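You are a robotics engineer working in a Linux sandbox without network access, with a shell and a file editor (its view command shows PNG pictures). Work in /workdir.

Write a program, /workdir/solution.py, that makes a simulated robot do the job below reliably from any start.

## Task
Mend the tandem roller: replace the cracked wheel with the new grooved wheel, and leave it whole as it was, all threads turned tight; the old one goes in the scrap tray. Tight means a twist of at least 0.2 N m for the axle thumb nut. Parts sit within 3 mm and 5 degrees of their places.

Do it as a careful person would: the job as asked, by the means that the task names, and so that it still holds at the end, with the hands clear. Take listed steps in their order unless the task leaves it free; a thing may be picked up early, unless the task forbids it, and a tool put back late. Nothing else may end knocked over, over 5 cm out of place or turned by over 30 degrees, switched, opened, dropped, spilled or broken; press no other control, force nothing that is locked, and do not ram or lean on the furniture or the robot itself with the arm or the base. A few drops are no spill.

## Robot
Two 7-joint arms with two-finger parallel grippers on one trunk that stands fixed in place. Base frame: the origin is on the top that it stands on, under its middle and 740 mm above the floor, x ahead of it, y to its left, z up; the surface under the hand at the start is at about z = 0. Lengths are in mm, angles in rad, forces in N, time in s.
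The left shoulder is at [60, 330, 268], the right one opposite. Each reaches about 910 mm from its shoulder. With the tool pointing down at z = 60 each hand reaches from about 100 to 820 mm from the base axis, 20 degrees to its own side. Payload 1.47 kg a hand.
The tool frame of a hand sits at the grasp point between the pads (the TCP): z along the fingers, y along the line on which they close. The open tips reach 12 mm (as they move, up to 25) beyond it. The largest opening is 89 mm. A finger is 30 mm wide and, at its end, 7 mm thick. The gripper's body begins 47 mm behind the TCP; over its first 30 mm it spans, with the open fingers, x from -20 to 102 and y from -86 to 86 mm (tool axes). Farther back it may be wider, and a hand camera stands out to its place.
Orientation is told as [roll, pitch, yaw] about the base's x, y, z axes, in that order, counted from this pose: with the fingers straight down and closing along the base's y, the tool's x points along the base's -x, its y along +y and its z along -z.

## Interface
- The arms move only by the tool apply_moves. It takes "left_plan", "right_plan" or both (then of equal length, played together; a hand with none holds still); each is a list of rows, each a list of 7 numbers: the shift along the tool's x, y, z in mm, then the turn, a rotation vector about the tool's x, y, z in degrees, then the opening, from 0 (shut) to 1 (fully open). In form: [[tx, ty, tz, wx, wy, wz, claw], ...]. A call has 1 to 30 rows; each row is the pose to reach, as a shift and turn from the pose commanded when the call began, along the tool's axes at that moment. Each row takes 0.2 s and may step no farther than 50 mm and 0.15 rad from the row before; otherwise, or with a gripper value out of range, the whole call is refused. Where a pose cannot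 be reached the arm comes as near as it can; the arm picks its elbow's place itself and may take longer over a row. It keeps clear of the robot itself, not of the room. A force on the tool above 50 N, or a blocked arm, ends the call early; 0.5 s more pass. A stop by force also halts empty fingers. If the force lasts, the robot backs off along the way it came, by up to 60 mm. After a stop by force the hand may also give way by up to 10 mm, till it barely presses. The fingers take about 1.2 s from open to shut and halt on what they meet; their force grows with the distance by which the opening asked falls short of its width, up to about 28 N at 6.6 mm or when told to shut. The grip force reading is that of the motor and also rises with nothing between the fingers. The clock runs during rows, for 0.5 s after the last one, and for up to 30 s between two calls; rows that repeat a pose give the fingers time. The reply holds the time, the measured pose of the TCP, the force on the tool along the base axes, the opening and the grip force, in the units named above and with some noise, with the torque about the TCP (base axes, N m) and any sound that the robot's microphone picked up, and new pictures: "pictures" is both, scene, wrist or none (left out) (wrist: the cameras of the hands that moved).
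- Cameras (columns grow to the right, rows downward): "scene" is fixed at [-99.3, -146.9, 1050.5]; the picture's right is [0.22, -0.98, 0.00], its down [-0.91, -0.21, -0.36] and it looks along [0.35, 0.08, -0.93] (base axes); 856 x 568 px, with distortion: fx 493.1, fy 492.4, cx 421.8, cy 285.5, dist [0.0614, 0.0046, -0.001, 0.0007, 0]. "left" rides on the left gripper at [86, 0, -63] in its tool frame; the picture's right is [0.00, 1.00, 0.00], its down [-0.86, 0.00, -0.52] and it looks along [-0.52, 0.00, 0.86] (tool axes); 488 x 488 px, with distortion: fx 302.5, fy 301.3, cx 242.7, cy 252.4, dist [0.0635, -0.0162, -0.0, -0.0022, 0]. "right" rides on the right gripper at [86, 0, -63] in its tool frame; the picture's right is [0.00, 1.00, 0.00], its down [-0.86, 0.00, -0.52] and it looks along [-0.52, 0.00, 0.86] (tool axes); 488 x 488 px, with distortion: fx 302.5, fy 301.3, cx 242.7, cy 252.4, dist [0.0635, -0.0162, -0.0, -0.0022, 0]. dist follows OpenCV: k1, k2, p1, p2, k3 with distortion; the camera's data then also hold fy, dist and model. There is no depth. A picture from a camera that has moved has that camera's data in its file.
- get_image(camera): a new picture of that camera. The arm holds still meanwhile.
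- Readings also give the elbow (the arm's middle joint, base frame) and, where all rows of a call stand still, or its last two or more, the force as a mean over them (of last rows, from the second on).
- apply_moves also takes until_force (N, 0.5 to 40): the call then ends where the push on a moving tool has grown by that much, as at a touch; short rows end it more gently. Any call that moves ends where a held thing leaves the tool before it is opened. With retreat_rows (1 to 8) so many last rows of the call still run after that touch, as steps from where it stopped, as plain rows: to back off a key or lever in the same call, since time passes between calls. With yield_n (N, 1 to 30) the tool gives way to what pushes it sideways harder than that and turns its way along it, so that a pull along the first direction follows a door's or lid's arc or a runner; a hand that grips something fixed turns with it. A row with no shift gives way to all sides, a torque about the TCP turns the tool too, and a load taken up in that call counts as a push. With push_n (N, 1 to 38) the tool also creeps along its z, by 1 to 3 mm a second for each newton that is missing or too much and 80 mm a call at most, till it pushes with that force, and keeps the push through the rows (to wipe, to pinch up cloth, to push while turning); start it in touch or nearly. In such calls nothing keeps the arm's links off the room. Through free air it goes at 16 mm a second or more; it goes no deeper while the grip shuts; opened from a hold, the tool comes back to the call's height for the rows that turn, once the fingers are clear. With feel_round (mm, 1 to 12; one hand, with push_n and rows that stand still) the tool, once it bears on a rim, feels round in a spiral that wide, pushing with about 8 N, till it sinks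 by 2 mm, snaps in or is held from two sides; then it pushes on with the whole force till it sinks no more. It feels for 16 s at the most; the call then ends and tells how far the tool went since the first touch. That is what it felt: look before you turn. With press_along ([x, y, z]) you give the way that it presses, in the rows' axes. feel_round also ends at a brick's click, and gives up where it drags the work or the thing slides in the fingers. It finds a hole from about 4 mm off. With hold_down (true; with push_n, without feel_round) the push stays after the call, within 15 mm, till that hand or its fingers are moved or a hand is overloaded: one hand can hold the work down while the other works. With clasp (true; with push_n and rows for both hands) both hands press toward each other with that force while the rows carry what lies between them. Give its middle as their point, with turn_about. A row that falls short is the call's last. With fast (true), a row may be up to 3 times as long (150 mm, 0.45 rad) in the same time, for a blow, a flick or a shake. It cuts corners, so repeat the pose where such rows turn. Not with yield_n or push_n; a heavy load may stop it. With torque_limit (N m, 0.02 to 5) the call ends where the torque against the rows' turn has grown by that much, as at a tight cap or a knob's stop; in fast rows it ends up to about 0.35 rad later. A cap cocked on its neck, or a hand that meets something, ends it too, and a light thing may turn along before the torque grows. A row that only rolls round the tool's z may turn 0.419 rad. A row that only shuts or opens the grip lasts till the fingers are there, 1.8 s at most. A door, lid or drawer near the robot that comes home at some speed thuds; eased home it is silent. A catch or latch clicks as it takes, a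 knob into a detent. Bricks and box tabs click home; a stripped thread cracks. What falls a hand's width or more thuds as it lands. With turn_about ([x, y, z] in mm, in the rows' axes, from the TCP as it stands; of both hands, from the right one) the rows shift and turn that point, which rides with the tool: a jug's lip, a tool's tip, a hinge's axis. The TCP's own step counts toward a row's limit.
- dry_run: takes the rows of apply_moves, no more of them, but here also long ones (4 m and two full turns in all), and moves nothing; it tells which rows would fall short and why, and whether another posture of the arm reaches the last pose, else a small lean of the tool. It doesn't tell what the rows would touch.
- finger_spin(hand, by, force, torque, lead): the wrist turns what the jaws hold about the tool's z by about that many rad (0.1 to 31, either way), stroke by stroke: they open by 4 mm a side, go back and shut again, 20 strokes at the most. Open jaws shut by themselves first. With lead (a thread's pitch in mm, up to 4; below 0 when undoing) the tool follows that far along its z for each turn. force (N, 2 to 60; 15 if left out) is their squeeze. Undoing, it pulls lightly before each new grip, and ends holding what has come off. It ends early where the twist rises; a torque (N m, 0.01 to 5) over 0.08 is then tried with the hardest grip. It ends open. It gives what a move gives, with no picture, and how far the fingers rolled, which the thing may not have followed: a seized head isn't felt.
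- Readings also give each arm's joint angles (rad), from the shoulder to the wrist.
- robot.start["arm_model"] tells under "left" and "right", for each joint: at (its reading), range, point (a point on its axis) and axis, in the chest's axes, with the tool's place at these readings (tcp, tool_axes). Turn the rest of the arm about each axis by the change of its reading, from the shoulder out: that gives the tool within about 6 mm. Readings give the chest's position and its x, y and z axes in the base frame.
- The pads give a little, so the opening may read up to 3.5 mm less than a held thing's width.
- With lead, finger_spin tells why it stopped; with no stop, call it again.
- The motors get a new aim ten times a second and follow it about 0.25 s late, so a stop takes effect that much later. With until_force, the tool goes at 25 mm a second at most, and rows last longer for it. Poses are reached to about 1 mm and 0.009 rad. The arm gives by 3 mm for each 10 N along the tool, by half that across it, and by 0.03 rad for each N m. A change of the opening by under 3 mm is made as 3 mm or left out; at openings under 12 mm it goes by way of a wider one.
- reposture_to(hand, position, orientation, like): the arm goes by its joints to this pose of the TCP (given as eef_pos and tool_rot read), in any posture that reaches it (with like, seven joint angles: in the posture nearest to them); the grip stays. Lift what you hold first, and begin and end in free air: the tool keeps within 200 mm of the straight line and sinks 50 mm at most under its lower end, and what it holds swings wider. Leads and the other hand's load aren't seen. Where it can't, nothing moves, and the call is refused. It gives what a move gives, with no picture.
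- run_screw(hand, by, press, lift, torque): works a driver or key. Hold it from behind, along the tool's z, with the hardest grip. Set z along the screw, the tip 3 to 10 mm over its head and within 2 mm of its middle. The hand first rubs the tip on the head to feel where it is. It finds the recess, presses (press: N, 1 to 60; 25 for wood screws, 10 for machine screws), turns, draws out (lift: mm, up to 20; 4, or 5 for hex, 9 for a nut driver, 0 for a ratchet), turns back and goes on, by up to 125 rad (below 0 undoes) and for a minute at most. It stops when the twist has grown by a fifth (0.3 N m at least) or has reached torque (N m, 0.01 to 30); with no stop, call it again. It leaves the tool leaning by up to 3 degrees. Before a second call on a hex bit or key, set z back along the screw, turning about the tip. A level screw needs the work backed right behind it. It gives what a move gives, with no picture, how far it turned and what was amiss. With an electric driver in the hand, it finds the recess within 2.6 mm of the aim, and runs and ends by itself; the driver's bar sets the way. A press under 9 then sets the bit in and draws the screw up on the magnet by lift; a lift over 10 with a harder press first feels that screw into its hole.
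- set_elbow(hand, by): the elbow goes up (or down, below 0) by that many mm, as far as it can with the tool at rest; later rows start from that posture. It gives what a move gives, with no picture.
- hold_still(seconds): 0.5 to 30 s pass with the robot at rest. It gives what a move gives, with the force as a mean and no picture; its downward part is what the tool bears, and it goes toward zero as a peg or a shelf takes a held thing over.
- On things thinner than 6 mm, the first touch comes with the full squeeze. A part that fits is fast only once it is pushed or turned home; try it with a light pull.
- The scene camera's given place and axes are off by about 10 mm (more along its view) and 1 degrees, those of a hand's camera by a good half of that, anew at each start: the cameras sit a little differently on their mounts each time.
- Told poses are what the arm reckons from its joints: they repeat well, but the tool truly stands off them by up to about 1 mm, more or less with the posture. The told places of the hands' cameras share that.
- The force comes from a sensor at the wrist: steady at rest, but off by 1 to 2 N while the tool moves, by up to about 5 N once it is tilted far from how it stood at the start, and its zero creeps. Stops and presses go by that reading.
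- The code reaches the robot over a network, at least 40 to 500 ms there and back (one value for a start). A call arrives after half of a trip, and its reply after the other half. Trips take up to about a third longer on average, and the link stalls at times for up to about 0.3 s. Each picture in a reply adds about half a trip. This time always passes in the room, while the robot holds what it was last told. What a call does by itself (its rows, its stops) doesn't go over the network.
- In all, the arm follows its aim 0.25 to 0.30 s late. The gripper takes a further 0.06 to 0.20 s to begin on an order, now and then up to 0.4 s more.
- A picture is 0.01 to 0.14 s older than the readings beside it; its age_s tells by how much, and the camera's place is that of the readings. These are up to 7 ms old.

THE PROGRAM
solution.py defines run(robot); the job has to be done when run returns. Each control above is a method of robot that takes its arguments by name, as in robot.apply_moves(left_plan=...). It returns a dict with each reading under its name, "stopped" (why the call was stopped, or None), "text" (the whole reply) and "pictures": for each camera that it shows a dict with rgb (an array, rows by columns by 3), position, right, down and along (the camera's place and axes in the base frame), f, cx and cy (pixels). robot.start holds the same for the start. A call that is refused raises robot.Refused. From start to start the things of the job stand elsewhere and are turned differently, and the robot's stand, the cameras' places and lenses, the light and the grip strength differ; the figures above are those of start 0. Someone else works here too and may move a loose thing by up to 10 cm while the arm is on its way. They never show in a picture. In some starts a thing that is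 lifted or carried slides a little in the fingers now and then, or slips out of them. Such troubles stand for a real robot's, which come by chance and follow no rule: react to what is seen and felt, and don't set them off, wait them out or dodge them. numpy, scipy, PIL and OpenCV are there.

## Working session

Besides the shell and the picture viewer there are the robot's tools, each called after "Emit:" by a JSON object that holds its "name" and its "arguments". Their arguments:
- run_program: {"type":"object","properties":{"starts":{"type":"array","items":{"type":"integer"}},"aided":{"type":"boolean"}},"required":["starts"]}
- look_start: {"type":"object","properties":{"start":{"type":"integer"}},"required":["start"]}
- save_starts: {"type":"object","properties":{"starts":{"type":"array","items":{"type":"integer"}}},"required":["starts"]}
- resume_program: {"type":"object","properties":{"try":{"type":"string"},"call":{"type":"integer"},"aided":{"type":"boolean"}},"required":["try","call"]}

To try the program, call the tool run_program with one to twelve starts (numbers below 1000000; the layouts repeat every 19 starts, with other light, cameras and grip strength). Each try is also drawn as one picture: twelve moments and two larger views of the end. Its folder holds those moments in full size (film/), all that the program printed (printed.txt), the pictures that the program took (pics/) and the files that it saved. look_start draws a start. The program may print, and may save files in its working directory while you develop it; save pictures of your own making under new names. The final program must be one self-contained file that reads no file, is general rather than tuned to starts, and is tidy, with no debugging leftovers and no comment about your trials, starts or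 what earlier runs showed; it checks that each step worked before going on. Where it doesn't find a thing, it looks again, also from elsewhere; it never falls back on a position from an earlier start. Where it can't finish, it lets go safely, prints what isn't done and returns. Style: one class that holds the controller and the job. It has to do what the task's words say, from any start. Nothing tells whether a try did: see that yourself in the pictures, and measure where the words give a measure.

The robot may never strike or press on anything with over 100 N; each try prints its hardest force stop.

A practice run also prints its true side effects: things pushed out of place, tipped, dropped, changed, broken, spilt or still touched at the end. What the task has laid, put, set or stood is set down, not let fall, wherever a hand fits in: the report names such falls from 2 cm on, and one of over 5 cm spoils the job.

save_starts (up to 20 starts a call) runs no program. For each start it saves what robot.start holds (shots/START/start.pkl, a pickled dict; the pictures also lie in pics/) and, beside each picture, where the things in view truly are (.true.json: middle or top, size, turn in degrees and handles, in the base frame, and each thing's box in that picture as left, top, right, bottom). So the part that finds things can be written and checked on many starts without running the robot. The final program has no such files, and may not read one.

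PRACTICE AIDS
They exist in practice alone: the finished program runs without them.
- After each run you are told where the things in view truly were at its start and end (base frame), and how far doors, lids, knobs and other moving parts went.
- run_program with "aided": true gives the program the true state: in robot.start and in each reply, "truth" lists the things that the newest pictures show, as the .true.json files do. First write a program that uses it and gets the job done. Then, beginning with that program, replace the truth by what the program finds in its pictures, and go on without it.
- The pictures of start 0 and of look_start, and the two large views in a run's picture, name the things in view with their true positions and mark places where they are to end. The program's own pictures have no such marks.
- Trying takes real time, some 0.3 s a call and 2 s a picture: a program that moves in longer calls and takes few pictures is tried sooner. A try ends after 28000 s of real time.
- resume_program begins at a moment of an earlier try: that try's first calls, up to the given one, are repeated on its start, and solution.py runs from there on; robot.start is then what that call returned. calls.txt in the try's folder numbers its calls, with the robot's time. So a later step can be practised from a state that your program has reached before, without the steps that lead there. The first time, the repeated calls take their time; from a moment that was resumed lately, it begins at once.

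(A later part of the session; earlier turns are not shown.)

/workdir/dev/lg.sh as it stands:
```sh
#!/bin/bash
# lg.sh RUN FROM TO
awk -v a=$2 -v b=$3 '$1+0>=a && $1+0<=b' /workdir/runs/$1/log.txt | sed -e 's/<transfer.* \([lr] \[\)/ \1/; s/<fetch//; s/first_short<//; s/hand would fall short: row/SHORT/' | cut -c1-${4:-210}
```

Emit:
{"name": "run_program", "arguments": {"starts": [21,42,68,93,95,123,138,162,177,202,223,244]}}

```text
start 21: the program ran to its end; ended at 911 s after 550 calls; force stops 0; side effects: none; picture: runs/023_start21/film.png
truly, at the start (base frame, mm): grooved wheel middle [269.0, 237.0, 7.0], turned 64.0 degrees; grooved wheel middle [185.0, 61.0, 13.0], turned -90.0 degrees; carriage cover middle [193.0, 100.0, 34.0], turned -90.0 degrees; axle thumb nut middle [185.0, 139.0, 45.0], turned -90.0 degrees; axle thumb nut middle [185.0, 61.0, 45.0], turned -90.0 degrees; cracked wheel middle [185.0, 139.0, 13.0], turned -90.0 degrees; scrap tray top [170.0, -200.0, 4.0], turned -90.0 degrees; leaflet middle [517.0, 10.0, 133.0], turned -89.0 degrees; tandem roller carriage middle [193.0, 100.0, 24.0], turned -90.0 degrees; scrap tray middle [170.0, -200.0, 15.0], turned -90.0 degrees
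truly, at the end (base frame, mm): grooved wheel middle [185.0, 139.0, 13.0], turned 73.0 degrees; grooved wheel middle [185.0, 61.0, 13.0], turned -91.0 degrees; carriage cover middle [194.0, 99.0, 33.0], turned -91.0 degrees; axle thumb nut middle [185.0, 139.0, 45.0], turned 104.0 degrees; axle thumb nut middle [185.0, 61.0, 45.0], turned -94.0 degrees; cracked wheel middle [170.0, -200.0, 11.0], turned -89.0 degrees; scrap tray top [170.0, -200.0, 4.0], turned -90.0 degrees
The roller is mended, and the cracked wheel lies in the scrap tray.
134:thumb :it left the fingers 314:new wh:the fingers did not close on it p p p p tw0.32 tw0.30

start 42: the program ran to its end; ended at 752 s after 453 calls; force stops 0; side effects: none; picture: runs/023_start42/film.png
truly, at the start (base frame, mm): grooved wheel middle [622.0, 153.0, 7.0], turned 89.0 degrees; grooved wheel middle [511.0, 65.0, 13.0], turned 180.0 degrees; carriage cover middle [550.0, 57.0, 34.0], turned 180.0 degrees; axle thumb nut middle [589.0, 65.0, 45.0], turned 180.0 degrees; axle thumb nut middle [511.0, 65.0, 45.0], turned 180.0 degrees; cracked wheel middle [589.0, 65.0, 13.0], turned 180.0 degrees; scrap tray top [250.0, 80.0, 4.0], turned 180.0 degrees; leaflet middle [595.0, -148.0, 133.0], turned 178.0 degrees; scrap tray middle [250.0, 80.0, 15.0], turned 180.0 degrees; tandem roller carriage middle [550.0, 57.0, 24.0], turned 180.0 degrees
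truly, at the end (base frame, mm): grooved wheel middle [588.0, 64.0, 13.0], turned 45.0 degrees; grooved wheel middle [510.0, 64.0, 13.0], turned -180.0 degrees; carriage cover middle [550.0, 56.0, 33.0], turned 180.0 degrees; axle thumb nut middle [588.0, 64.0, 45.0], turned -100.0 degrees; axle thumb nut middle [510.0, 64.0, 45.0], turned -26.0 degrees; cracked wheel middle [249.0, 78.0, 11.0], turned 1.0 degrees; scrap tray top [250.0, 80.0, 4.0], turned 180.0 degrees; short offcut middle [304.0, -555.0, 422.0], turned -2.0 degrees
The roller is mended, and the cracked wheel lies in the scrap tray.
tw0.28 tw0.33

start 68: the program ran to its end; ended at 740 s after 506 calls; force stops 0; side effects: none; picture: runs/023_start68/film.png
truly, at the start (base frame, mm): grooved wheel middle [703.0, 144.0, 7.0], turned 60.0 degrees; spacer collar middle [589.0, 65.0, 25.0], turned 180.0 degrees; grooved wheel middle [511.0, 65.0, 13.0], turned 180.0 degrees; spacer collar middle [511.0, 65.0, 25.0], turned 180.0 degrees; carriage cover middle [550.0, 57.0, 34.0], turned 180.0 degrees; axle thumb nut middle [589.0, 65.0, 45.0], turned 180.0 degrees; axle thumb nut middle [511.0, 65.0, 45.0], turned 180.0 degrees; cracked wheel middle [589.0, 65.0, 13.0], turned 180.0 degrees; scrap tray top [250.0, 80.0, 4.0], turned 180.0 degrees; leaflet middle [648.0, -177.0, 133.0], turned 164.0 degrees; scrap tray middle [250.0, 80.0, 15.0], turned 180.0 degrees; tandem roller carriage middle [550.0, 57.0, 24.0], turned 180.0 degrees
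truly, at the end (base frame, mm): grooved wheel middle [589.0, 65.0, 13.0], turned -16.0 degrees; spacer collar middle [588.0, 65.0, 25.0], turned 104.0 degrees; grooved wheel middle [511.0, 65.0, 13.0], turned 179.0 degrees; spacer collar middle [511.0, 65.0, 25.0], turned 179.0 degrees; carriage cover middle [550.0, 57.0, 33.0], turned 179.0 degrees; axle thumb nut middle [589.0, 65.0, 45.0], turned -127.0 degrees; axle thumb nut middle [511.0, 65.0, 45.0], turned 39.0 degrees; cracked wheel middle [249.0, 82.0, 11.0], turned -1.0 degrees; scrap tray top [250.0, 80.0, 4.0], turned 180.0 degrees; short offcut middle [304.0, -555.0, 422.0], turned -2.0 degrees; short offcut middle [316.0, -620.0, 422.0], turned -1.0 degrees
The roller is mended, and the cracked wheel lies in the scrap tray.
196:cover:it left the fingers tw0.33 p p p p tw0.31

start 93: the program ran to its end; ended at 748 s after 458 calls; force stops 0; side effects: none; picture: runs/023_start93/film.png
truly, at the start (base frame, mm): grooved wheel middle [659.0, -30.0, 7.0], turned 15.0 degrees; spacer collar middle [589.0, 65.0, 25.0], turned 180.0 degrees; grooved wheel middle [511.0, 65.0, 13.0], turned 180.0 degrees; spacer collar middle [511.0, 65.0, 25.0], turned 180.0 degrees; carriage cover middle [550.0, 57.0, 34.0], turned 180.0 degrees; axle thumb nut middle [589.0, 65.0, 45.0], turned 180.0 degrees; axle thumb nut middle [511.0, 65.0, 45.0], turned 180.0 degrees; cracked wheel middle [589.0, 65.0, 13.0], turned 180.0 degrees; leaflet middle [686.0, -231.0, 133.0], turned -180.0 degrees; tandem roller carriage middle [550.0, 57.0, 24.0], turned 180.0 degrees; scrap tray middle [250.0, 80.0, 15.0], turned 180.0 degrees; short offcut middle [304.0, -555.0, 422.0], turned -2.0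 degrees
truly, at the end (base frame, mm): grooved wheel middle [589.0, 65.0, 13.0], turned -28.0 degrees; spacer collar middle [589.0, 65.0, 25.0], turned 169.0 degrees; grooved wheel middle [511.0, 65.0, 13.0], turned 180.0 degrees; spacer collar middle [511.0, 65.0, 25.0], turned 179.0 degrees; carriage cover middle [549.0, 57.0, 33.0], turned 180.0 degrees; axle thumb nut middle [589.0, 65.0, 45.0], turned -128.0 degrees; axle thumb nut middle [511.0, 65.0, 45.0], turned -76.0 degrees; cracked wheel middle [250.0, 81.0, 11.0], turned 0.0 degrees; scrap tray top [250.0, 80.0, 4.0], turned 180.0 degrees; short offcut middle [304.0, -555.0, 422.0], turned -2.0 degrees; short offcut middle [316.0, -620.0, 422.0], turned -1.0 degrees; short offcut middle [303.0, -685.0, 422.0], turned 3.0 degrees
The roller is mended, and the cracked wheel lies in the scrap tray.
tw0.31 p tw0.29

start 95: the program ran to its end; ended at 807 s after 465 calls; force stops 0; side effects: none; picture: runs/023_start95/film.png
truly, at the start (base frame, mm): grooved wheel middle [317.0, 239.0, 7.0], turned 117.0 degrees; grooved wheel middle [135.0, 61.0, 13.0], turned -90.0 degrees; carriage cover middle [143.0, 100.0, 34.0], turned -90.0 degrees; axle thumb nut middle [135.0, 139.0, 45.0], turned -90.0 degrees; axle thumb nut middle [135.0, 61.0, 45.0], turned -90.0 degrees; cracked wheel middle [135.0, 139.0, 13.0], turned -90.0 degrees; scrap tray top [120.0, -200.0, 4.0], turned -90.0 degrees; leaflet middle [494.0, 183.0, 133.0], turned -85.0 degrees
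truly, at the end (base frame, mm): grooved wheel middle [135.0, 139.0, 13.0], turned -179.0 degrees; grooved wheel middle [135.0, 61.0, 13.0], turned -83.0 degrees; carriage cover middle [143.0, 100.0, 33.0], turned -90.0 degrees; axle thumb nut middle [135.0, 139.0, 45.0], turned -8.0 degrees; axle thumb nut middle [135.0, 61.0, 45.0], turned 16.0 degrees; cracked wheel middle [120.0, -200.0, 11.0], turned -90.0 degrees; scrap tray top [120.0, -200.0, 4.0], turned -90.0 degrees
The roller is mended, and the cracked wheel lies in the scrap tray.
tw0.31 tw0.36

start 123: the program ran to its end; ended at 747 s after 455 calls; force stops 0; side effects: none; picture: runs/023_start123/film.png
truly, at the start (base frame, mm): grooved wheel middle [66.0, 173.0, 7.0], turned 85.0 degrees; grooved wheel middle [185.0, 61.0, 13.0], turned -90.0 degrees; carriage cover middle [193.0, 100.0, 34.0], turned -90.0 degrees; axle thumb nut middle [185.0, 139.0, 45.0], turned -90.0 degrees; axle thumb nut middle [185.0, 61.0, 45.0], turned -90.0 degrees; cracked wheel middle [185.0, 139.0, 13.0], turned -90.0 degrees; scrap tray top [170.0, -200.0, 4.0], turned -90.0 degrees; leaflet middle [535.0, 32.0, 133.0], turned -81.0 degrees; tandem roller carriage middle [193.0, 100.0, 24.0], turned -90.0 degrees; scrap tray middle [170.0, -200.0, 15.0], turned -90.0 degrees
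truly, at the end (base frame, mm): grooved wheel middle [185.0, 139.0, 13.0], turned 165.0 degrees; grooved wheel middle [185.0, 61.0, 13.0], turned -90.0 degrees; carriage cover middle [193.0, 100.0, 33.0], turned -90.0 degrees; axle thumb nut middle [185.0, 139.0, 45.0], turned -120.0 degrees; axle thumb nut middle [185.0, 61.0, 45.0], turned -87.0 degrees; cracked wheel middle [170.0, -199.0, 11.0], turned -89.0 degrees; scrap tray top [170.0, -200.0, 4.0], turned -90.0 degrees
The roller is mended, and the cracked wheel lies in the scrap tray.
p tw0.33 tw0.32

start 138: the program ran to its end; ended at 12 s after 7 calls; force stops 0; side effects: none; picture: runs/023_start138/film.png
truly, at the start (base frame, mm): grooved wheel middle [296.0, 436.0, 7.0], turned 127.0 degrees; grooved wheel middle [185.0, 211.0, 13.0], turned -90.0 degrees; carriage cover middle [193.0, 250.0, 34.0], turned -90.0 degrees; axle thumb nut middle [185.0, 289.0, 45.0], turned -90.0 degrees; axle thumb nut middle [185.0, 211.0, 45.0], turned -90.0 degrees; cracked wheel middle [185.0, 289.0, 13.0], turned -90.0 degrees; scrap tray top [170.0, -50.0, 4.0], turned -90.0 degrees; leaflet middle [523.0, 240.0, 133.0], turned -97.0 degrees; tandem roller carriage middle [193.0, 250.0, 24.0], turned -90.0 degrees; scrap tray middle [170.0, -50.0, 15.0], turned -90.0 degrees
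truly, at the end (base frame, mm): grooved wheel middle [296.0, 436.0, 7.0], turned 127.0 degrees; grooved wheel middle [185.0, 211.0, 13.0], turned -90.0 degrees; carriage cover middle [193.0, 250.0, 34.0], turned -90.0 degrees; axle thumb nut middle [185.0, 289.0, 45.0], turned -90.0 degrees; axle thumb nut middle [185.0, 211.0, 45.0], turned -90.0 degrees; cracked wheel middle [185.0, 289.0, 13.0], turned -90.0 degrees; scrap tray top [170.0, -50.0, 4.0], turned -90.0 degrees; leaflet middle [523.0, 240.0, 133.0], turned -97.0 degrees; tandem roller carriage middle [193.0, 250.0, 24.0], turned -90.0 degrees; scrap tray middle [170.0, -50.0, 15.0], turned -90.0 degrees
Stopped: the arm did not get through (out of reach). Not done: find the roller, the tray and the new wheel; measure the roller; take off the nuts and the cover; lay the cracked wheel in the scrap tray; fit the new wheel and its spacer; put the cover on and turn the nuts tight; check the mended roller

start 162: the program ran to its end; ended at 748 s after 447 calls; force stops 0; side effects: none; picture: runs/023_start162/film.png
truly, at the start (base frame, mm): grooved wheel middle [323.0, 131.0, 7.0], turned -101.0 degrees; grooved wheel middle [235.0, -189.0, 13.0], turned -90.0 degrees; carriage cover middle [243.0, -150.0, 34.0], turned -90.0 degrees; axle thumb nut middle [235.0, -111.0, 45.0], turned -90.0 degrees; axle thumb nut middle [235.0, -189.0, 45.0], turned -90.0 degrees; cracked wheel middle [235.0, -111.0, 13.0], turned -90.0 degrees; scrap tray top [220.0, -450.0, 4.0], turned -90.0 degrees; leaflet middle [561.0, -165.0, 133.0], turned -87.0 degrees; scrap tray middle [220.0, -450.0, 15.0], turned -90.0 degrees; tandem roller carriage middle [243.0, -150.0, 24.0], turned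 -90.0 degrees
truly, at the end (base frame, mm): grooved wheel middle [323.0, 131.0, 7.0], turned -101.0 degrees; spacer collar middle [235.0, -111.0, 25.0], turned -90.0 degrees; grooved wheel middle [234.0, -189.0, 13.0], turned -90.0 degrees; spacer collar middle [234.0, -189.0, 25.0], turned -90.0 degrees; carriage cover middle [308.0, -122.0, 4.0], turned -104.0 degrees; axle thumb nut middle [337.0, -170.0, 8.0], turned -127.0 degrees; axle thumb nut middle [336.0, -229.0, 8.0], turned 174.0 degrees; cracked wheel middle [235.0, -111.0, 13.0], turned -90.0 degrees; tandem roller carriage middle [242.0, -150.0, 24.0], turned -90.0 degrees; leaflet middle [561.0, -165.0, 133.0], turned -87.0 degrees; scrap tray middle [220.0, -450.0, 15.0], turned -90.0 degrees
Stopped: the cover: the fingers met something on the way down. Not done: take off the nuts and the cover; lay the cracked wheel in the scrap tray; fit the new wheel and its spacer; put the cover on and turn the nuts tight; check the mended roller
222:cover:it left the fingers 244:cover:it left the fingers 264:cover:the hand cannot get at it 284:cover:the hand cannot get at it 304:cover:the hand cannot get at it 325:cover:the hand cannot get at it 346:cover:the fingers met something on the w 366:cover:the fingers met something on the w 388:cover:the fingers met something on the w 408:cover:the fingers met something on the w 427:cover:the fingers met something on the w 446:cover:the fingers met something on the w

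start 177: the program ran to its end; ended at 759 s after 442 calls; force stops 0; side effects: none; picture: runs/023_start177/film.png
truly, at the start (base frame, mm): grooved wheel middle [339.0, 81.0, 7.0], turned -165.0 degrees; grooved wheel middle [589.0, -65.0, 13.0], turned 0.0 degrees; carriage cover middle [550.0, -57.0, 34.0], turned 0.0 degrees; axle thumb nut middle [511.0, -65.0, 45.0], turned 0.0 degrees; axle thumb nut middle [589.0, -65.0, 45.0], turned 0.0 degrees; cracked wheel middle [511.0, -65.0, 13.0], turned 0.0 degrees; scrap tray top [850.0, -80.0, 4.0], turned 0.0 degrees; leaflet middle [661.0, 203.0, 133.0], turned -10.0 degrees; tandem roller carriage middle [550.0, -57.0, 24.0], turned 0.0 degrees
truly, at the end (base frame, mm): grooved wheel middle [511.0, -64.0, 13.0], turned 95.0 degrees; grooved wheel middle [589.0, -65.0, 13.0], turned -1.0 degrees; carriage cover middle [549.0, -57.0, 33.0], turned 0.0 degrees; axle thumb nut middle [511.0, -65.0, 45.0], turned 72.0 degrees; axle thumb nut middle [589.0, -65.0, 45.0], turned -73.0 degrees; cracked wheel middle [836.0, -78.0, 11.0], turned 93.0 degrees; scrap tray top [850.0, -80.0, 4.0], turned 0.0 degrees; short offcut middle [796.0, 555.0, 422.0], turned 178.0 degrees; short offcut middle [784.0, 620.0, 422.0], turned 179.0 degrees
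The roller is mended, and the cracked wheel lies in the scrap tray.
tw0.29 tw0.34

start 202: the program ran to its end; ended at 681 s after 459 calls; force stops 0; side effects: none; picture: runs/023_start202/film.png
truly, at the start (base frame, mm): grooved wheel middle [143.0, -9.0, 7.0], turned 161.0 degrees; grooved wheel middle [489.0, -65.0, 13.0], turned 0.0 degrees; carriage cover middle [450.0, -57.0, 34.0], turned 0.0 degrees; axle thumb nut middle [411.0, -65.0, 45.0], turned 0.0 degrees; axle thumb nut middle [489.0, -65.0, 45.0], turned 0.0 degrees; cracked wheel middle [411.0, -65.0, 13.0], turned 0.0 degrees; scrap tray top [750.0, -80.0, 4.0], turned 0.0 degrees; leaflet middle [585.0, 208.0, 133.0], turned 19.0 degrees; tandem roller carriage middle [450.0, -57.0, 24.0], turned 0.0 degrees
truly, at the end (base frame, mm): grooved wheel middle [411.0, -64.0, 13.0], turned 72.0 degrees; grooved wheel middle [489.0, -65.0, 13.0], turned 0.0 degrees; carriage cover middle [450.0, -56.0, 33.0], turned 0.0 degrees; axle thumb nut middle [411.0, -65.0, 45.0], turned 66.0 degrees; axle thumb nut middle [489.0, -65.0, 45.0], turned -40.0 degrees; cracked wheel middle [739.0, -79.0, 11.0], turned 91.0 degrees; scrap tray top [750.0, -80.0, 4.0], turned 0.0 degrees; short offcut middle [696.0, 555.0, 422.0], turned 178.0 degrees; short offcut middle [684.0, 620.0, 422.0], turned 179.0 degrees; short offcut middle [696.0, 685.0, 422.0], turned -177.0 degrees
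The roller is mended, and the cracked wheel lies in the scrap tray.
tw0.32 tw0.32

start 223: the program ran to its end; ended at 756 s after 462 calls; force stops 0; side effects: none; picture: runs/023_start223/film.png
truly, at the start (base frame, mm): grooved wheel middle [188.0, -94.0, 7.0], turned -79.0 degrees; grooved wheel middle [389.0, -65.0, 13.0], turned 0.0 degrees; carriage cover middle [350.0, -57.0, 34.0], turned 0.0 degrees; axle thumb nut middle [311.0, -65.0, 45.0], turned 0.0 degrees; axle thumb nut middle [389.0, -65.0, 45.0], turned 0.0 degrees; cracked wheel middle [311.0, -65.0, 13.0], turned 0.0 degrees; scrap tray top [650.0, -80.0, 4.0], turned 0.0 degrees; leaflet middle [481.0, 155.0, 133.0], turned 8.0 degrees; tandem roller carriage middle [350.0, -57.0, 24.0], turned 0.0 degrees; scrap tray middle [650.0, -80.0, 15.0], turned 0.0 degrees
truly, at the end (base frame, mm): grooved wheel middle [310.0, -65.0, 13.0], turned -138.0 degrees; grooved wheel middle [389.0, -65.0, 13.0], turned 1.0 degrees; carriage cover middle [349.0, -57.0, 33.0], turned 0.0 degrees; axle thumb nut middle [311.0, -65.0, 45.0], turned -15.0 degrees; axle thumb nut middle [389.0, -65.0, 45.0], turned -26.0 degrees; cracked wheel middle [651.0, -80.0, 11.0], turned -178.0 degrees; scrap tray top [650.0, -80.0, 4.0], turned 0.0 degrees; short offcut middle [596.0, 555.0, 422.0], turned 178.0 degrees; short offcut middle [584.0, 620.0, 422.0], turned 179.0 degrees; short offcut middle [596.0, 685.0, 422.0], turned -177.0 degrees
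The roller is mended, and the cracked wheel lies in the scrap tray.
tw0.39 tw0.36

start 244: the program ran to its end; ended at 749 s after 442 calls; force stops 0; side effects: none; picture: runs/023_start244/film.png
truly, at the start (base frame, mm): grooved wheel middle [429.0, 26.0, 7.0], turned 86.0 degrees; spacer collar middle [511.0, -65.0, 25.0], turned 0.0 degrees; grooved wheel middle [589.0, -65.0, 13.0], turned 0.0 degrees; spacer collar middle [589.0, -65.0, 25.0], turned 0.0 degrees; carriage cover middle [550.0, -57.0, 34.0], turned 0.0 degrees; axle thumb nut middle [511.0, -65.0, 45.0], turned 0.0 degrees; axle thumb nut middle [589.0, -65.0, 45.0], turned 0.0 degrees; cracked wheel middle [511.0, -65.0, 13.0], turned 0.0 degrees; scrap tray top [850.0, -80.0, 4.0], turned 0.0 degrees; leaflet middle [610.0, 181.0, 133.0], turned -4.0 degrees; tandem roller carriage middle [550.0, -57.0, 24.0], turned 0.0 degrees
truly, at the end (base frame, mm): grooved wheel middle [511.0, -64.0, 13.0], turned 11.0 degrees; spacer collar middle [511.0, -64.0, 25.0], turned 10.0 degrees; grooved wheel middle [589.0, -65.0, 13.0], turned 0.0 degrees; spacer collar middle [589.0, -65.0, 25.0], turned 0.0 degrees; carriage cover middle [549.0, -57.0, 33.0], turned 0.0 degrees; axle thumb nut middle [511.0, -65.0, 45.0], turned 50.0 degrees; axle thumb nut middle [589.0, -65.0, 45.0], turned -71.0 degrees; cracked wheel middle [836.0, -81.0, 11.0], turned 97.0 degrees; scrap tray top [850.0, -80.0, 4.0], turned 0.0 degrees; short offcut middle [796.0, 555.0, 422.0], turned 178.0 degrees; short offcut middle [784.0, 620.0, 422.0], turned 179.0 degrees
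The roller is mended, and the cracked wheel lies in the scrap tray.
tw0.32 tw0.31
```

```bash
cd /workdir; cut -c1-420 runs/023_start138/log.txt; grep "##" runs/023_start162/log.txt | cut -c1-190
```

```text
1 2.1 apply_ follow<get_ready<survey<mend l [409.3, 492.6, 480.6] yaw 180.0 lean 0.0 F [0.1, 0.0, -0.3] Tz -0.01 w 88.9 g 0.1 q [-1.2, -0.2, 0.6, 1.5, 0.1, 1.8, 2.6]
2 4.3 apply_ roll<get_ready<survey<mend l [409.4, 492.6, 480.5] yaw 32.4 lean 0.0 F [-0.2, 0.0, -0.2] Tz 0.0 w 88.9 g 0.0 q [-0.9, -0.2, 0.4, 1.5, 0.1, 1.8, 0.1]
3 4.3 dry first_short<route<travel<get_ready
4 6.5 apply_ follow<travel<get_ready<survey l [472.9, 330.1, 508.5] yaw 0.1 lean 0.2 F [0.0, 0.0, 0.0] Tz 0.0 w 88.9 g 0.2 q [-0.6, -0.0, 0.6, 1.2, 0.0, 1.9, -0.0]
5 8.1 repost take_posture<get_ready<survey<mend l [472.1, 330.2, 508.3] yaw 0.2 lean 0.2 F [-0.1, -0.2, -0.2] Tz 0.0 w 88.9 g 0.1 q [-0.1, -0.0, 0.1, 1.2, 0.0, 1.9, 0.0]
6 10.0 apply_ follow<get_ready<survey<mend r [455.4, 79.1, 442.5] yaw 180.0 lean 0.0 F [0.0, 0.0, 0.0] Tz 0.0 w 88.9 g 0.0 q [0.8, 0.6, 0.1, 0.5, -0.1, 2.0, -2.3] right hand out of reach, approached as far as the arm can: row 6 (row 6: the arm is stretched; short by 37.0 mm and 0.0 rad)
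7 11.8 apply_ follow<get_ready<survey<mend r [455.3, 80.2, 264.3] yaw 180.0 lean 0.0 F [0.0, 0.2, 0.2] Tz 0.0 w 88.9 g 0.0 q [0.8, 0.3, 0.1, 1.5, -0.0, 1.3, -2.3]
7 11.8 ## FAILED the arm did not get through (out of reach)
7 11.8 Traceback (most recent call last):
  File "solution.py", line 1458, in mend
    step()
    ~~~~^^
  File "solution.py", line 707, in survey
    self.get_ready()
    ~~~~~~~~~~~~~~^^
  File "solution.py", line 321, in get_ready
    self.follow(self.line(raised(self.here(), 480 - self.here()[2, 3]), step=40))
    ~~~~~~~~~~~^^^^^^^^^^^^^^^^^^^^^^^^^^^^^^^^^^^^^^^^^^^^^^^^^^^^^^^^^^^^^^^^^^
  File "solution.py", line 270, in follow
    raise RuntimeError(f'the arm did not get through ({stopped or "out of reach"})')
RuntimeError: the arm did not get through (out of reach)

39 50.7 ## leaflet <462.8 -173.9 0.0 y-86.6 l0.0> 22.43
85 95.2 ## calibrate 18 [-3.04, -6.51, 9.58, 0.09, -0.4, 0.04, -12.1, 7.62, 0.92] 0.69
85 95.2 ## calibrate 18 [-3.24, -5.44, 10.18, 0.39, -0.36, -0.08, -0.13, -0.43, 0.12] 0.31
85 95.2 ## leaflet <464.0 -178.5 0.0 y-86.8 l0.0> 27.18
89 102.1 ## on roller brass <236.0 -111.0 37.0 y-90.2 l0.0> 1.00
140 202.4 ## hold thumb nut
152 221.6 ## on roller brass <235.9 -189.1 37.0 y-90.2 l0.0> 1.00
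202 318.5 ## hold thumb nut
214 338.0 ## on roller dark <243.6 -149.9 29.0 y-90.1 l0.0> 0.96
217 343.4 ## hold cover
222 350.0 ## TROUBLE cover it left the fingers
236 366.0 ## spot dark <301.0 -132.4 16.7 y78.8 l154.8> 1.43 1299
236 366.0 ## located astray <304.6 -133.0 9.0 y-99.2 l25.2>
237 366.0 ## odd [<306.8 -108.0 35.3 y80.8 l0.0>] 52.49 48.07
242 382.7 ## hold cover
244 385.2 ## TROUBLE cover it left the fingers
258 403.3 ## spot dark <301.5 -127.1 8.6 y-98.4 l23.0> 1.36 1362
258 403.3 ## located astray <301.5 -127.1 8.6 y-98.4 l23.0>
259 403.3 ## odd [<299.9 -222.1 40.5 y0.0 l0.0>, <299.9 -209.1 40.5 y0.0 l0.0>, <299.9 -196.1 40.5 y0.0 l0.0>, <299.9 -183.1 40.5 y0.0 l0.0>] 0 -2.34
264 424.7 ## TROUBLE cover the hand cannot get at it
278 443.0 ## spot dark <302.0 -93.9 15.2 y76.1 l160.0> 1.50 1238
278 443.0 ## located astray <304.8 -94.5 7.2 y-100.4 l20.0>
279 443.0 ## odd [<303.4 1.3 27.5 y180.0 l0.0>, <303.4 -11.7 27.5 y180.0 l0.0>, <303.4 -24.7 27.5 y180.0 l0.0>, <303.4 -37.7 27.5 y180.0 l0.0>] 0 -3.75
284 462.7 ## TROUBLE cover the hand cannot get at it
298 480.3 ## spot dark <302.2 -127.2 8.0 y-38.4 l179.7> 1.55 1373
298 480.3 ## located astray <302.2 -127.2 0.0 y-99.5 l0.0>
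299 480.3 ## odd [<302.2 -222.5 27.5 y0.0 l0.0>, <302.2 -209.5 27.5 y0.0 l0.0>, <302.2 -196.5 27.5 y0.0 l0.0>, <302.2 -183.5 27.5 y0.0 l0.0>] 0 7.49
304 501.1 ## TROUBLE cover the hand cannot get at it
319 521.1 ## spot dark <304.6 -94.2 8.0 y-49.2 l179.7> 1.61 1223
319 521.1 ## located astray <304.6 -94.2 0.0 y-99.7 l0.0>
320 521.1 ## odd [<280.2 -3.1 27.5 y-165.0 l0.0>, <283.6 -15.7 27.5 y-165.0 l0.0>, <286.9 -28.2 27.5 y-165.0 l0.0>, <290.3 -40.8 27.5 y-165.0 l0.0>] 0 -1.10
325 540.9 ## TROUBLE cover the hand cannot get at it
339 558.5 ## spot dark <309.0 -123.0 8.0 y-27.3 l179.7> 1.68 1333
339 558.5 ## located astray <308.9 -123.0 0.0 y-105.0 l0.0>
346 574.1 ## TROUBLE cover the fingers met something on the way down
359 591.2 ## spot dark <308.2 -122.6 -0.8 y-105.2 l0.4> 1.65 1352
359 591.2 ## located astray <308.2 -122.6 0.0 y-105.2 l0.0>
366 607.6 ## TROUBLE cover the fingers met something on the way down
380 626.4 ## spot dark <308.1 -122.5 7.9 y47.6 l179.6> 1.65 1333
380 626.4 ## located astray <308.0 -122.5 0.0 y-104.4 l0.0>
388 643.7 ## TROUBLE cover the fingers met something on the way down
402 662.5 ## spot dark <308.1 -122.6 7.9 y60.6 l179.5> 1.70 1336
402 662.5 ## located astray <308.0 -122.5 0.0 y-104.4 l0.0>
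408 677.9 ## TROUBLE cover the fingers met something on the way down
422 696.6 ## spot dark <308.1 -122.5 7.8 y80.3 l179.6> 1.69 1331
422 696.6 ## located astray <308.0 -122.5 0.0 y-104.4 l0.0>
427 711.1 ## TROUBLE cover the fingers met something on the way down
441 730.1 ## spot dark <308.1 -122.4 8.0 y62.4 l179.6> 1.71 1339
441 730.1 ## located astray <308.1 -122.4 0.0 y-104.4 l0.0>
446 744.0 ## TROUBLE cover the fingers met something on the way down
446 744.0 ## FAILED the cover: the fingers met something on the way down
```

View /workdir/runs/023_start162/film.png

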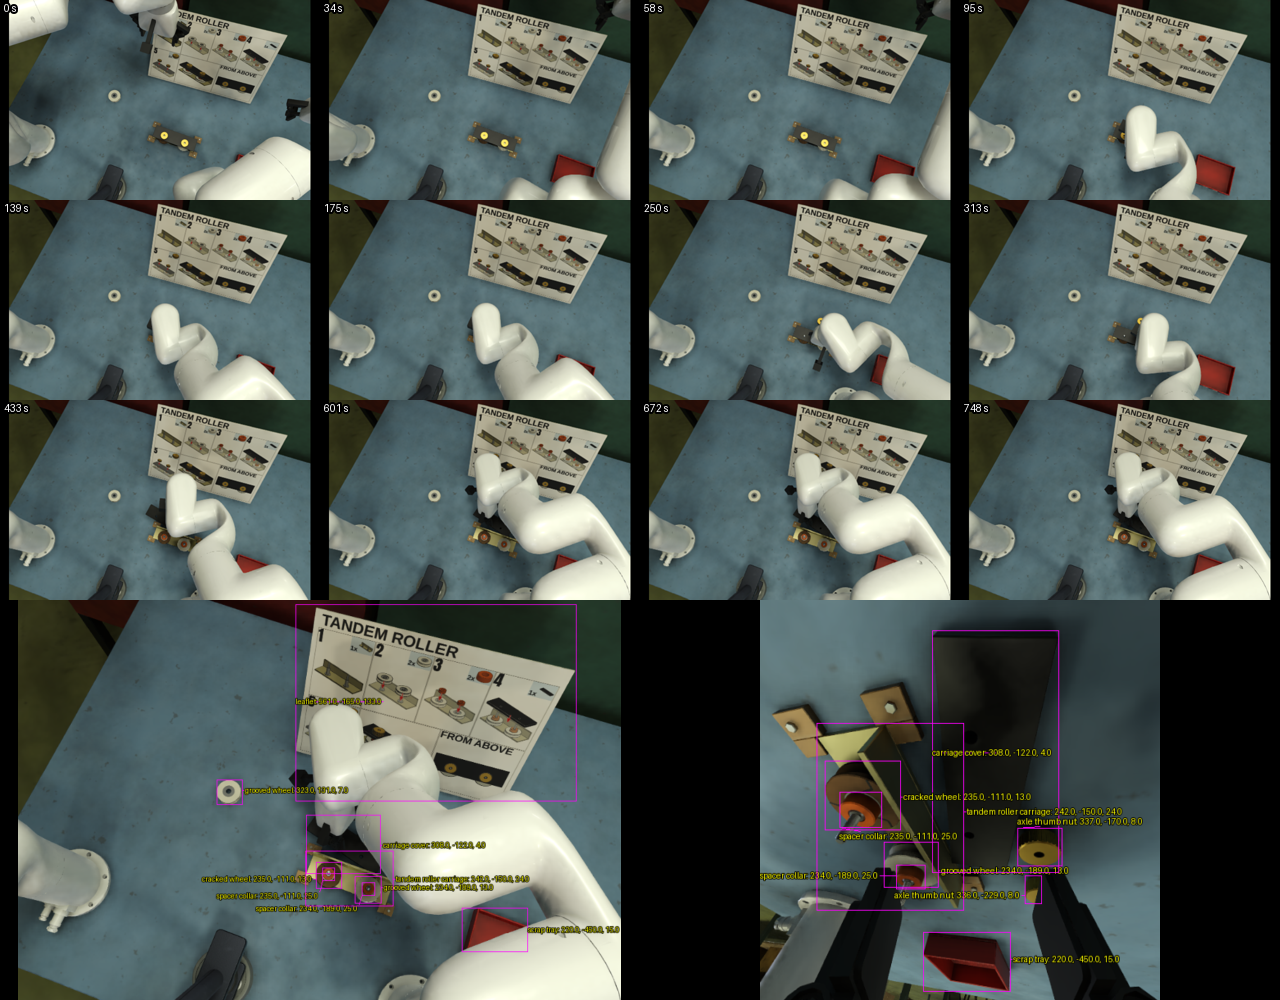

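```bash
cd /workdir && dev/lg.sh 023_start162 214 246 300 | grep -v " pic \| dry " | cut -c1-260;  echo; dev/lg.sh 023_start162 339 367 330 | grep -v " pic "; grep "lay<park" runs/023_start162/log.txt | cut -c1-120
```

```text
214 338.0 ## on roller dark <243.6 -149.9 29.0 y-90.1 l0.0> 0.96
215 339.8 apply_ follow<settle<take<step_with r [243.8, -150.4, 70.6] yaw 89.7 lean 0.2 F [0.1, 0.0, -0.2] Tz 0.0 w 58.5 g 0.1 q [1.0, -0.5, -0.3, 3.0, -0.2, 0.6, -0.6]
216 341.5 apply_ feel<take<step_with<step_with r [243.5, -149.5, 53.8] yaw 90.0 lean 0.2 F [0.1, -0.2, -0.2] Tz 0.0 w 58.5 g 0.1 q [1.0, -0.4, -0.3, 3.0, -0.2, 0.5, -0.6]
217 343.4 apply_ jaws<close_on<take<step_with r [243.4, -149.6, 53.9] yaw 90.0 lean 0.3 F [-0.2, -0.1, 0.2] Tz -0.01 w 46.0 g 27.0 q [1.0, -0.4, -0.3, 3.0, -0.2, 0.5, -0.6]
217 343.4 ## hold cover
218 346.2 apply_ feel<take<step_with<step_with r [243.8, -149.3, 81.5] yaw 90.0 lean 0.3 F [0.3, 0.0, -1.1] Tz 0.0 w 46.0 g 27.4 q [1.0, -0.5, -0.3, 3.0, -0.2, 0.7, -0.6]
221 348.3 apply_ follow<travel<lay<park r [329.1, -119.9, 75.2] yaw 90.0 lean 0.3 F [0.2, -0.3, -0.3] Tz 0.0 w 25.5 g 2.0 q [1.1, -0.1, -0.4, 2.7, -0.1, 0.6, -0.8] stopped in row 5 (right hand): the held thing left the tool; the commanded pose is now the measu
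222 350.0 hold_s follow<travel<lay<park r [328.7, -120.0, 75.1] yaw 90.0 lean 0.2 F [0.1, -0.1, -0.3] Tz 0.0 w 0.0 g 21.9 q [1.1, -0.1, -0.4, 2.7, -0.1, 0.6, -0.8]
222 350.0 ## TROUBLE cover it left the fingers
223 351.2 apply_ jaws<back_off r [328.7, -120.0, 75.0] yaw 90.0 lean 0.2 F [0.2, 0.0, -0.3] Tz 0.0 w 12.0 g 0.0 q [1.1, -0.1, -0.4, 2.7, -0.1, 0.6, -0.8]
224 352.8 apply_ feel<back_off r [329.3, -120.1, 90.2] yaw 90.0 lean 0.2 F [0.2, -0.1, -0.2] Tz -0.01 w 12.0 g 0.1 q [1.1, -0.2, -0.4, 2.7, -0.1, 0.6, -0.8]
227 356.0 apply_ follow<travel<views_round<locate r [329.1, -120.1, 135.2] yaw 153.1 lean 0.3 F [0.3, 0.1, -0.3] Tz 0.0 w 88.4 g 0.0 q [1.2, -0.3, -0.5, 2.6, -0.2, 0.8, -1.8]
231 361.0 apply_ follow<travel<views_round<locate r [328.2, -119.8, 134.5] yaw 37.8 lean 0.1 F [0.2, -0.1, -0.3] Tz 0.0 w 88.4 g 0.0 q [0.9, -0.3, -0.2, 2.6, -0.1, 0.8, 0.1]
235 366.0 apply_ follow<travel<views_round<locate r [328.4, -120.4, 135.5] yaw -76.9 lean 0.2 F [0.3, -0.1, -0.3] Tz 0.0 w 88.4 g 0.1 q [0.6, -0.3, 0.1, 2.6, 0.0, 0.8, 2.0]
236 366.0 ## spot dark <301.0 -132.4 16.7 y78.8 l154.8> 1.43 1299
236 366.0 ## located astray <304.6 -133.0 9.0 y-99.2 l25.2>
237 366.0 ## odd [<306.8 -108.0 35.3 y80.8 l0.0>] 52.49 48.07
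239 376.2 apply_ follow<travel<approach<take r [307.2, -108.5, 94.5] yaw 80.8 lean 0.2 F [0.2, -0.2, -0.3] Tz 0.0 w 52.5 g 0.1 q [1.0, -0.2, -0.3, 2.7, -0.1, 0.7, -0.6]
240 377.4 apply_ follow<settle<take<step_with r [306.6, -108.3, 85.6] yaw 80.7 lean 0.2 F [0.2, 0.0, -0.3] Tz 0.0 w 52.5 g 0.0 q [1.0, -0.2, -0.3, 2.7, -0.1, 0.6, -0.6]
241 380.7 apply_ feel<take<step_with<step_with r [306.9, -107.9, 35.7] yaw 81.0 lean 0.2 F [1.5, 0.7, 0.6] Tz -0.03 w 52.5 g 0.2 q [1.0, -0.0, -0.3, 2.7, -0.0, 0.4, -0.7]
242 382.7 apply_ jaws<close_on<take<step_with r [310.8, -106.1, 42.6] yaw 81.5 lean 0.7 F [3.8, -3.8, 13.8] Tz 0.35 w 23.9 g 28.0 q [1.0, -0.0, -0.3, 2.7, -0.0, 0.4, -0.7]
242 382.7 ## hold cover
243 383.9 apply_ feel<take<step_with<step_with r [312.7, -104.9, 49.4] yaw 81.6 lean 1.1 F [0.7, -3.1, 10.8] Tz 0.16 w 17.2 g 28.3 q [1.0, -0.1, -0.3, 2.7, 0.0, 0.5, -0.7] stopped in row 3 (right hand): the force on the tool changed by as much as was asked; th
244 385.2 apply_ feel<take<step_with<step_with r [313.7, -104.2, 53.0] yaw 81.6 lean 0.9 F [1.3, -2.1, 7.0] Tz 0.06 w 14.3 g 27.9 q [1.0, -0.1, -0.3, 2.7, -0.0, 0.5, -0.7] stopped in row 3 (right hand): the force on the tool changed by as much as was asked; th
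244 385.2 ## TROUBLE cover it left the fingers
245 387.1 apply_ jaws<back_off r [313.8, -104.3, 52.9] yaw 81.7 lean 1.1 F [0.2, -0.1, -0.2] Tz 0.0 w 26.8 g 0.0 q [1.0, -0.1, -0.3, 2.7, -0.0, 0.5, -0.7]
246 389.9 apply_ feel<back_off r [311.9, -104.6, 86.8] yaw 81.3 lean 0.5 F [0.1, 0.1, -0.4] Tz -0.01 w 26.8 g 0.1 q [1.0, -0.2, -0.2, 2.7, -0.1, 0.6, -0.6]

339 558.5 ## spot dark <309.0 -123.0 8.0 y-27.3 l179.7> 1.68 1333
339 558.5 ## located astray <308.9 -123.0 0.0 y-105.0 l0.0>
340 558.5 dry route<choose<square_grasp
341 558.5 dry route<travel<approach
342 567.5 apply_ follow<travel<approach<take r [312.6, -119.7, 84.5] yaw 75.0 lean 11.9 F [0.4, 0.0, -0.4] Tz -0.01 w 58.0 g 0.0 q [0.7, -0.1, 0.0, 2.5, -0.0, 0.9, -0.6]
343 568.6 apply_ follow<settle<take<step_with r [312.4, -120.1, 74.1] yaw 74.9 lean 11.9 F [0.5, 0.1, -0.3] Tz -0.01 w 58.0 g 0.0 q [0.7, -0.0, 0.0, 2.6, -0.0, 0.8, -0.6]
344 569.7 apply_ follow<settle<take<step_with r [312.4, -120.1, 74.2] yaw 74.9 lean 11.9 F [0.5, 0.0, -0.2] Tz -0.01 w 58.0 g 0.0 q [0.7, -0.0, 0.0, 2.6, -0.0, 0.8, -0.6]
345 570.9 apply_ follow<settle<take<step_with r [312.9, -119.7, 74.1] yaw 75.3 lean 12.1 F [0.2, -0.1, -0.4] Tz 0.0 w 58.0 g 0.0 q [0.7, -0.0, 0.0, 2.5, 0.0, 0.8, -0.6]
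346 574.1 apply_ feel<take<step_with<step_with r [313.7, -117.7, 38.2] yaw 75.2 lean 11.6 F [0.3, 0.9, 2.2] Tz 0.01 w 58.0 g 0.4 q [0.7, 0.1, 0.0, 2.6, -0.0, 0.7, -0.6] stopped in row 12 (right hand): the force on the tool changed by as much as was asked; the commanded pose now lies on the row's line, as far along as the tool go
346 574.1 ## TROUBLE cover the fingers met something on the way down
347 577.4 apply_ feel<back_off r [313.1, -119.0, 90.3] yaw 75.1 lean 11.9 F [0.3, 0.0, -0.3] Tz -0.01 w 58.0 g 0.1 q [0.7, -0.1, 0.0, 2.5, 0.0, 0.9, -0.6]
348 577.4 dry route<choose<views_round
349 577.4 dry route<travel<views_round
350 581.1 apply_ follow<travel<views_round<locate r [308.5, -123.1, 134.4] yaw 154.8 lean 0.2 F [0.4, 0.0, -0.3] Tz 0.0 w 88.9 g 0.0 q [0.8, -0.4, -0.1, 2.7, -0.1, 0.8, -2.0]
352 581.1 dry route<choose<views_round
353 581.1 dry route<travel<views_round
354 586.2 apply_ follow<travel<views_round<locate r [309.5, -122.5, 134.8] yaw 39.5 lean 0.2 F [0.2, 0.1, -0.4] Tz 0.0 w 88.9 g 0.1 q [0.5, -0.4, 0.2, 2.7, 0.1, 0.8, -0.1]
356 586.2 dry route<choose<views_round
357 586.2 dry route<travel<views_round
358 591.2 apply_ follow<travel<views_round<locate r [309.0, -123.4, 135.7] yaw -75.2 lean 0.2 F [0.3, 0.1, -0.3] Tz -0.01 w 88.9 g 0.0 q [0.1, -0.4, 0.6, 2.7, 0.3, 0.8, 1.8]
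359 591.2 ## spot dark <308.2 -122.6 -0.8 y-105.2 l0.4> 1.65 1352
359 591.2 ## located astray <308.2 -122.6 0.0 y-105.2 l0.0>
360 591.2 dry route<choose<square_grasp
361 591.2 dry route<travel<approach
362 600.7 apply_ follow<travel<approach<take r [314.1, -117.9, 83.2] yaw 74.9 lean 18.2 F [0.5, -0.1, -0.3] Tz -0.02 w 58.0 g 0.0 q [0.3, 0.0, 0.4, 2.4, -0.0, 1.0, -0.6]
363 601.9 apply_ follow<settle<take<step_with r [314.2, -117.0, 73.3] yaw 74.8 lean 18.2 F [0.5, 0.0, -0.5] Tz -0.01 w 58.0 g 0.0 q [0.3, 0.1, 0.4, 2.4, -0.0, 1.0, -0.6]
364 603.0 apply_ follow<settle<take<step_with r [314.6, -118.0, 74.5] yaw 74.8 lean 18.0 F [0.5, -0.1, -0.5] Tz -0.02 w 58.0 g 0.0 q [0.3, 0.0, 0.4, 2.4, -0.0, 1.0, -0.6]
365 604.2 apply_ follow<settle<take<step_with r [314.2, -117.2, 73.4] yaw 74.9 lean 18.0 F [0.5, 0.0, -0.4] Tz -0.02 w 58.0 g 0.0 q [0.3, 0.1, 0.4, 2.4, -0.0, 1.0, -0.6]
366 607.6 apply_ feel<take<step_with<step_with r [314.4, -117.5, 32.0] yaw 74.9 lean 18.0 F [0.5, 0.0, -0.3] Tz -0.02 w 58.0 g 0.3 q [0.3, 0.2, 0.4, 2.5, -0.1, 0.8, -0.5] stopped in row 13 (right hand): the force on the tool changed by as much as was asked; the commanded pose now lies on the row's line, as far along as the tool 
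366 607.6 ## TROUBLE cover the fingers met something on the way down
367 611.4 apply_ feel<back_off r [314.2, -117.9, 90.6] yaw 74.9 lean 17.9 F [0.6, 0.0, -0.3] Tz -0.02 w 58.0 g 0.1 q [0.3, 0.0, 0.4, 2.4, -0.0, 1.0, -0.6]
144 211.0 apply_ follow<travel<lay<park r [315.8, -150.1, 72.2] yaw -0.2 lean 0.3 F [0.4, -0.1, -0.6] Tz 0.0 w 26.8 g 28
145 213.7 apply_ feel<lay<park<step_with r [315.6, -149.9, 39.8] yaw -0.2 lean 0.3 F [0.1, 0.2, -0.7] Tz 0.0 w 26.8 g 28
146 216.2 apply_ feel<lay<park<step_with r [316.0, -149.7, 26.6] yaw 0.3 lean 0.3 F [-0.2, 0.0, 0.1] Tz 0.0 w 26.8 g 27.
147 217.6 apply_ jaws<let_go<lay<park r [316.0, -149.7, 26.6] yaw 0.3 lean 0.3 F [-0.1, 0.0, -0.1] Tz 0.0 w 38.5 g 0.0 q
148 218.9 apply_ follow<let_go<lay<park r [316.0, -151.1, 71.9] yaw 0.3 lean 0.1 F [0.3, -0.1, -0.2] Tz -0.01 w 38.5 g 0
206 326.4 apply_ follow<travel<lay<park r [335.8, -230.7, 72.2] yaw -0.1 lean 0.1 F [0.1, 0.0, -0.6] Tz -0.01 w 26.8 g 2
207 328.9 apply_ feel<lay<park<step_with r [335.2, -229.8, 39.1] yaw 0.0 lean 0.1 F [0.1, 0.0, -0.6] Tz 0.0 w 26.8 g 27.
208 331.5 apply_ feel<lay<park<step_with r [336.0, -229.3, 26.5] yaw 0.0 lean 0.0 F [-0.2, 0.1, 0.4] Tz 0.0 w 26.8 g 28.
209 332.8 apply_ jaws<let_go<lay<park r [336.0, -229.3, 26.4] yaw 0.0 lean 0.0 F [0.0, 0.1, -0.3] Tz 0.0 w 38.5 g 0.0 q 
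210 334.2 apply_ follow<let_go<lay<park r [335.2, -229.5, 71.4] yaw 0.0 lean 0.1 F [0.1, -0.1, -0.3] Tz -0.01 w 38.5 g 0
221 348.3 apply_ follow<travel<lay<park r [329.1, -119.9, 75.2] yaw 90.0 lean 0.3 F [0.2, -0.3, -0.3] Tz 0.0 w 25.5 g 2.
222 350.0 hold_s follow<travel<lay<park r [328.7, -120.0, 75.1] yaw 90.0 lean 0.2 F [0.1, -0.1, -0.3] Tz 0.0 w 0.0 g 21.
```

Emit:
{"name": "save_starts", "arguments": {"starts": [138,19,20,22,23,24,25,26,27,28,29,30,31,32,33,34,35,36,37,43]}}

```text
shots/138: start.pkl, pics/000_scene.true.json, pics/000_right.true.json, pics/000_left.true.json
shots/19: start.pkl, pics/000_scene.true.json, pics/000_right.true.json, pics/000_left.true.json
shots/20: start.pkl, pics/000_scene.true.json, pics/000_right.true.json, pics/000_left.true.json
shots/22: start.pkl, pics/000_scene.true.json, pics/000_right.true.json, pics/000_left.true.json
shots/23: start.pkl, pics/000_scene.true.json, pics/000_right.true.json, pics/000_left.true.json
shots/24: start.pkl, pics/000_scene.true.json, pics/000_right.true.json, pics/000_left.true.json
shots/25: start.pkl, pics/000_scene.true.json, pics/000_right.true.json, pics/000_left.true.json
shots/26: start.pkl, pics/000_scene.true.json, pics/000_right.true.json, pics/000_left.true.json
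shots/27: start.pkl, pics/000_scene.true.json, pics/000_right.true.json, pics/000_left.true.json
shots/28: start.pkl, pics/000_scene.true.json, pics/000_right.true.json, pics/000_left.true.json
shots/29: start.pkl, pics/000_scene.true.json, pics/000_right.true.json, pics/000_left.true.json
shots/30: start.pkl, pics/000_scene.true.json, pics/000_right.true.json, pics/000_left.true.json
shots/31: start.pkl, pics/000_scene.true.json, pics/000_right.true.json, pics/000_left.true.json
start 32: the simulator could not run this start; take another
shots/33: start.pkl, pics/000_scene.true.json, pics/000_right.true.json, pics/000_left.true.json
shots/34: start.pkl, pics/000_scene.true.json, pics/000_right.true.json, pics/000_left.true.json
shots/35: start.pkl, pics/000_scene.true.json, pics/000_right.true.json, pics/000_left.true.json
shots/36: start.pkl, pics/000_scene.true.json, pics/000_right.true.json, pics/000_left.true.json
shots/37: start.pkl, pics/000_scene.true.json, pics/000_right.true.json, pics/000_left.true.json
shots/43: start.pkl, pics/000_scene.true.json, pics/000_right.true.json, pics/000_left.true.json
```

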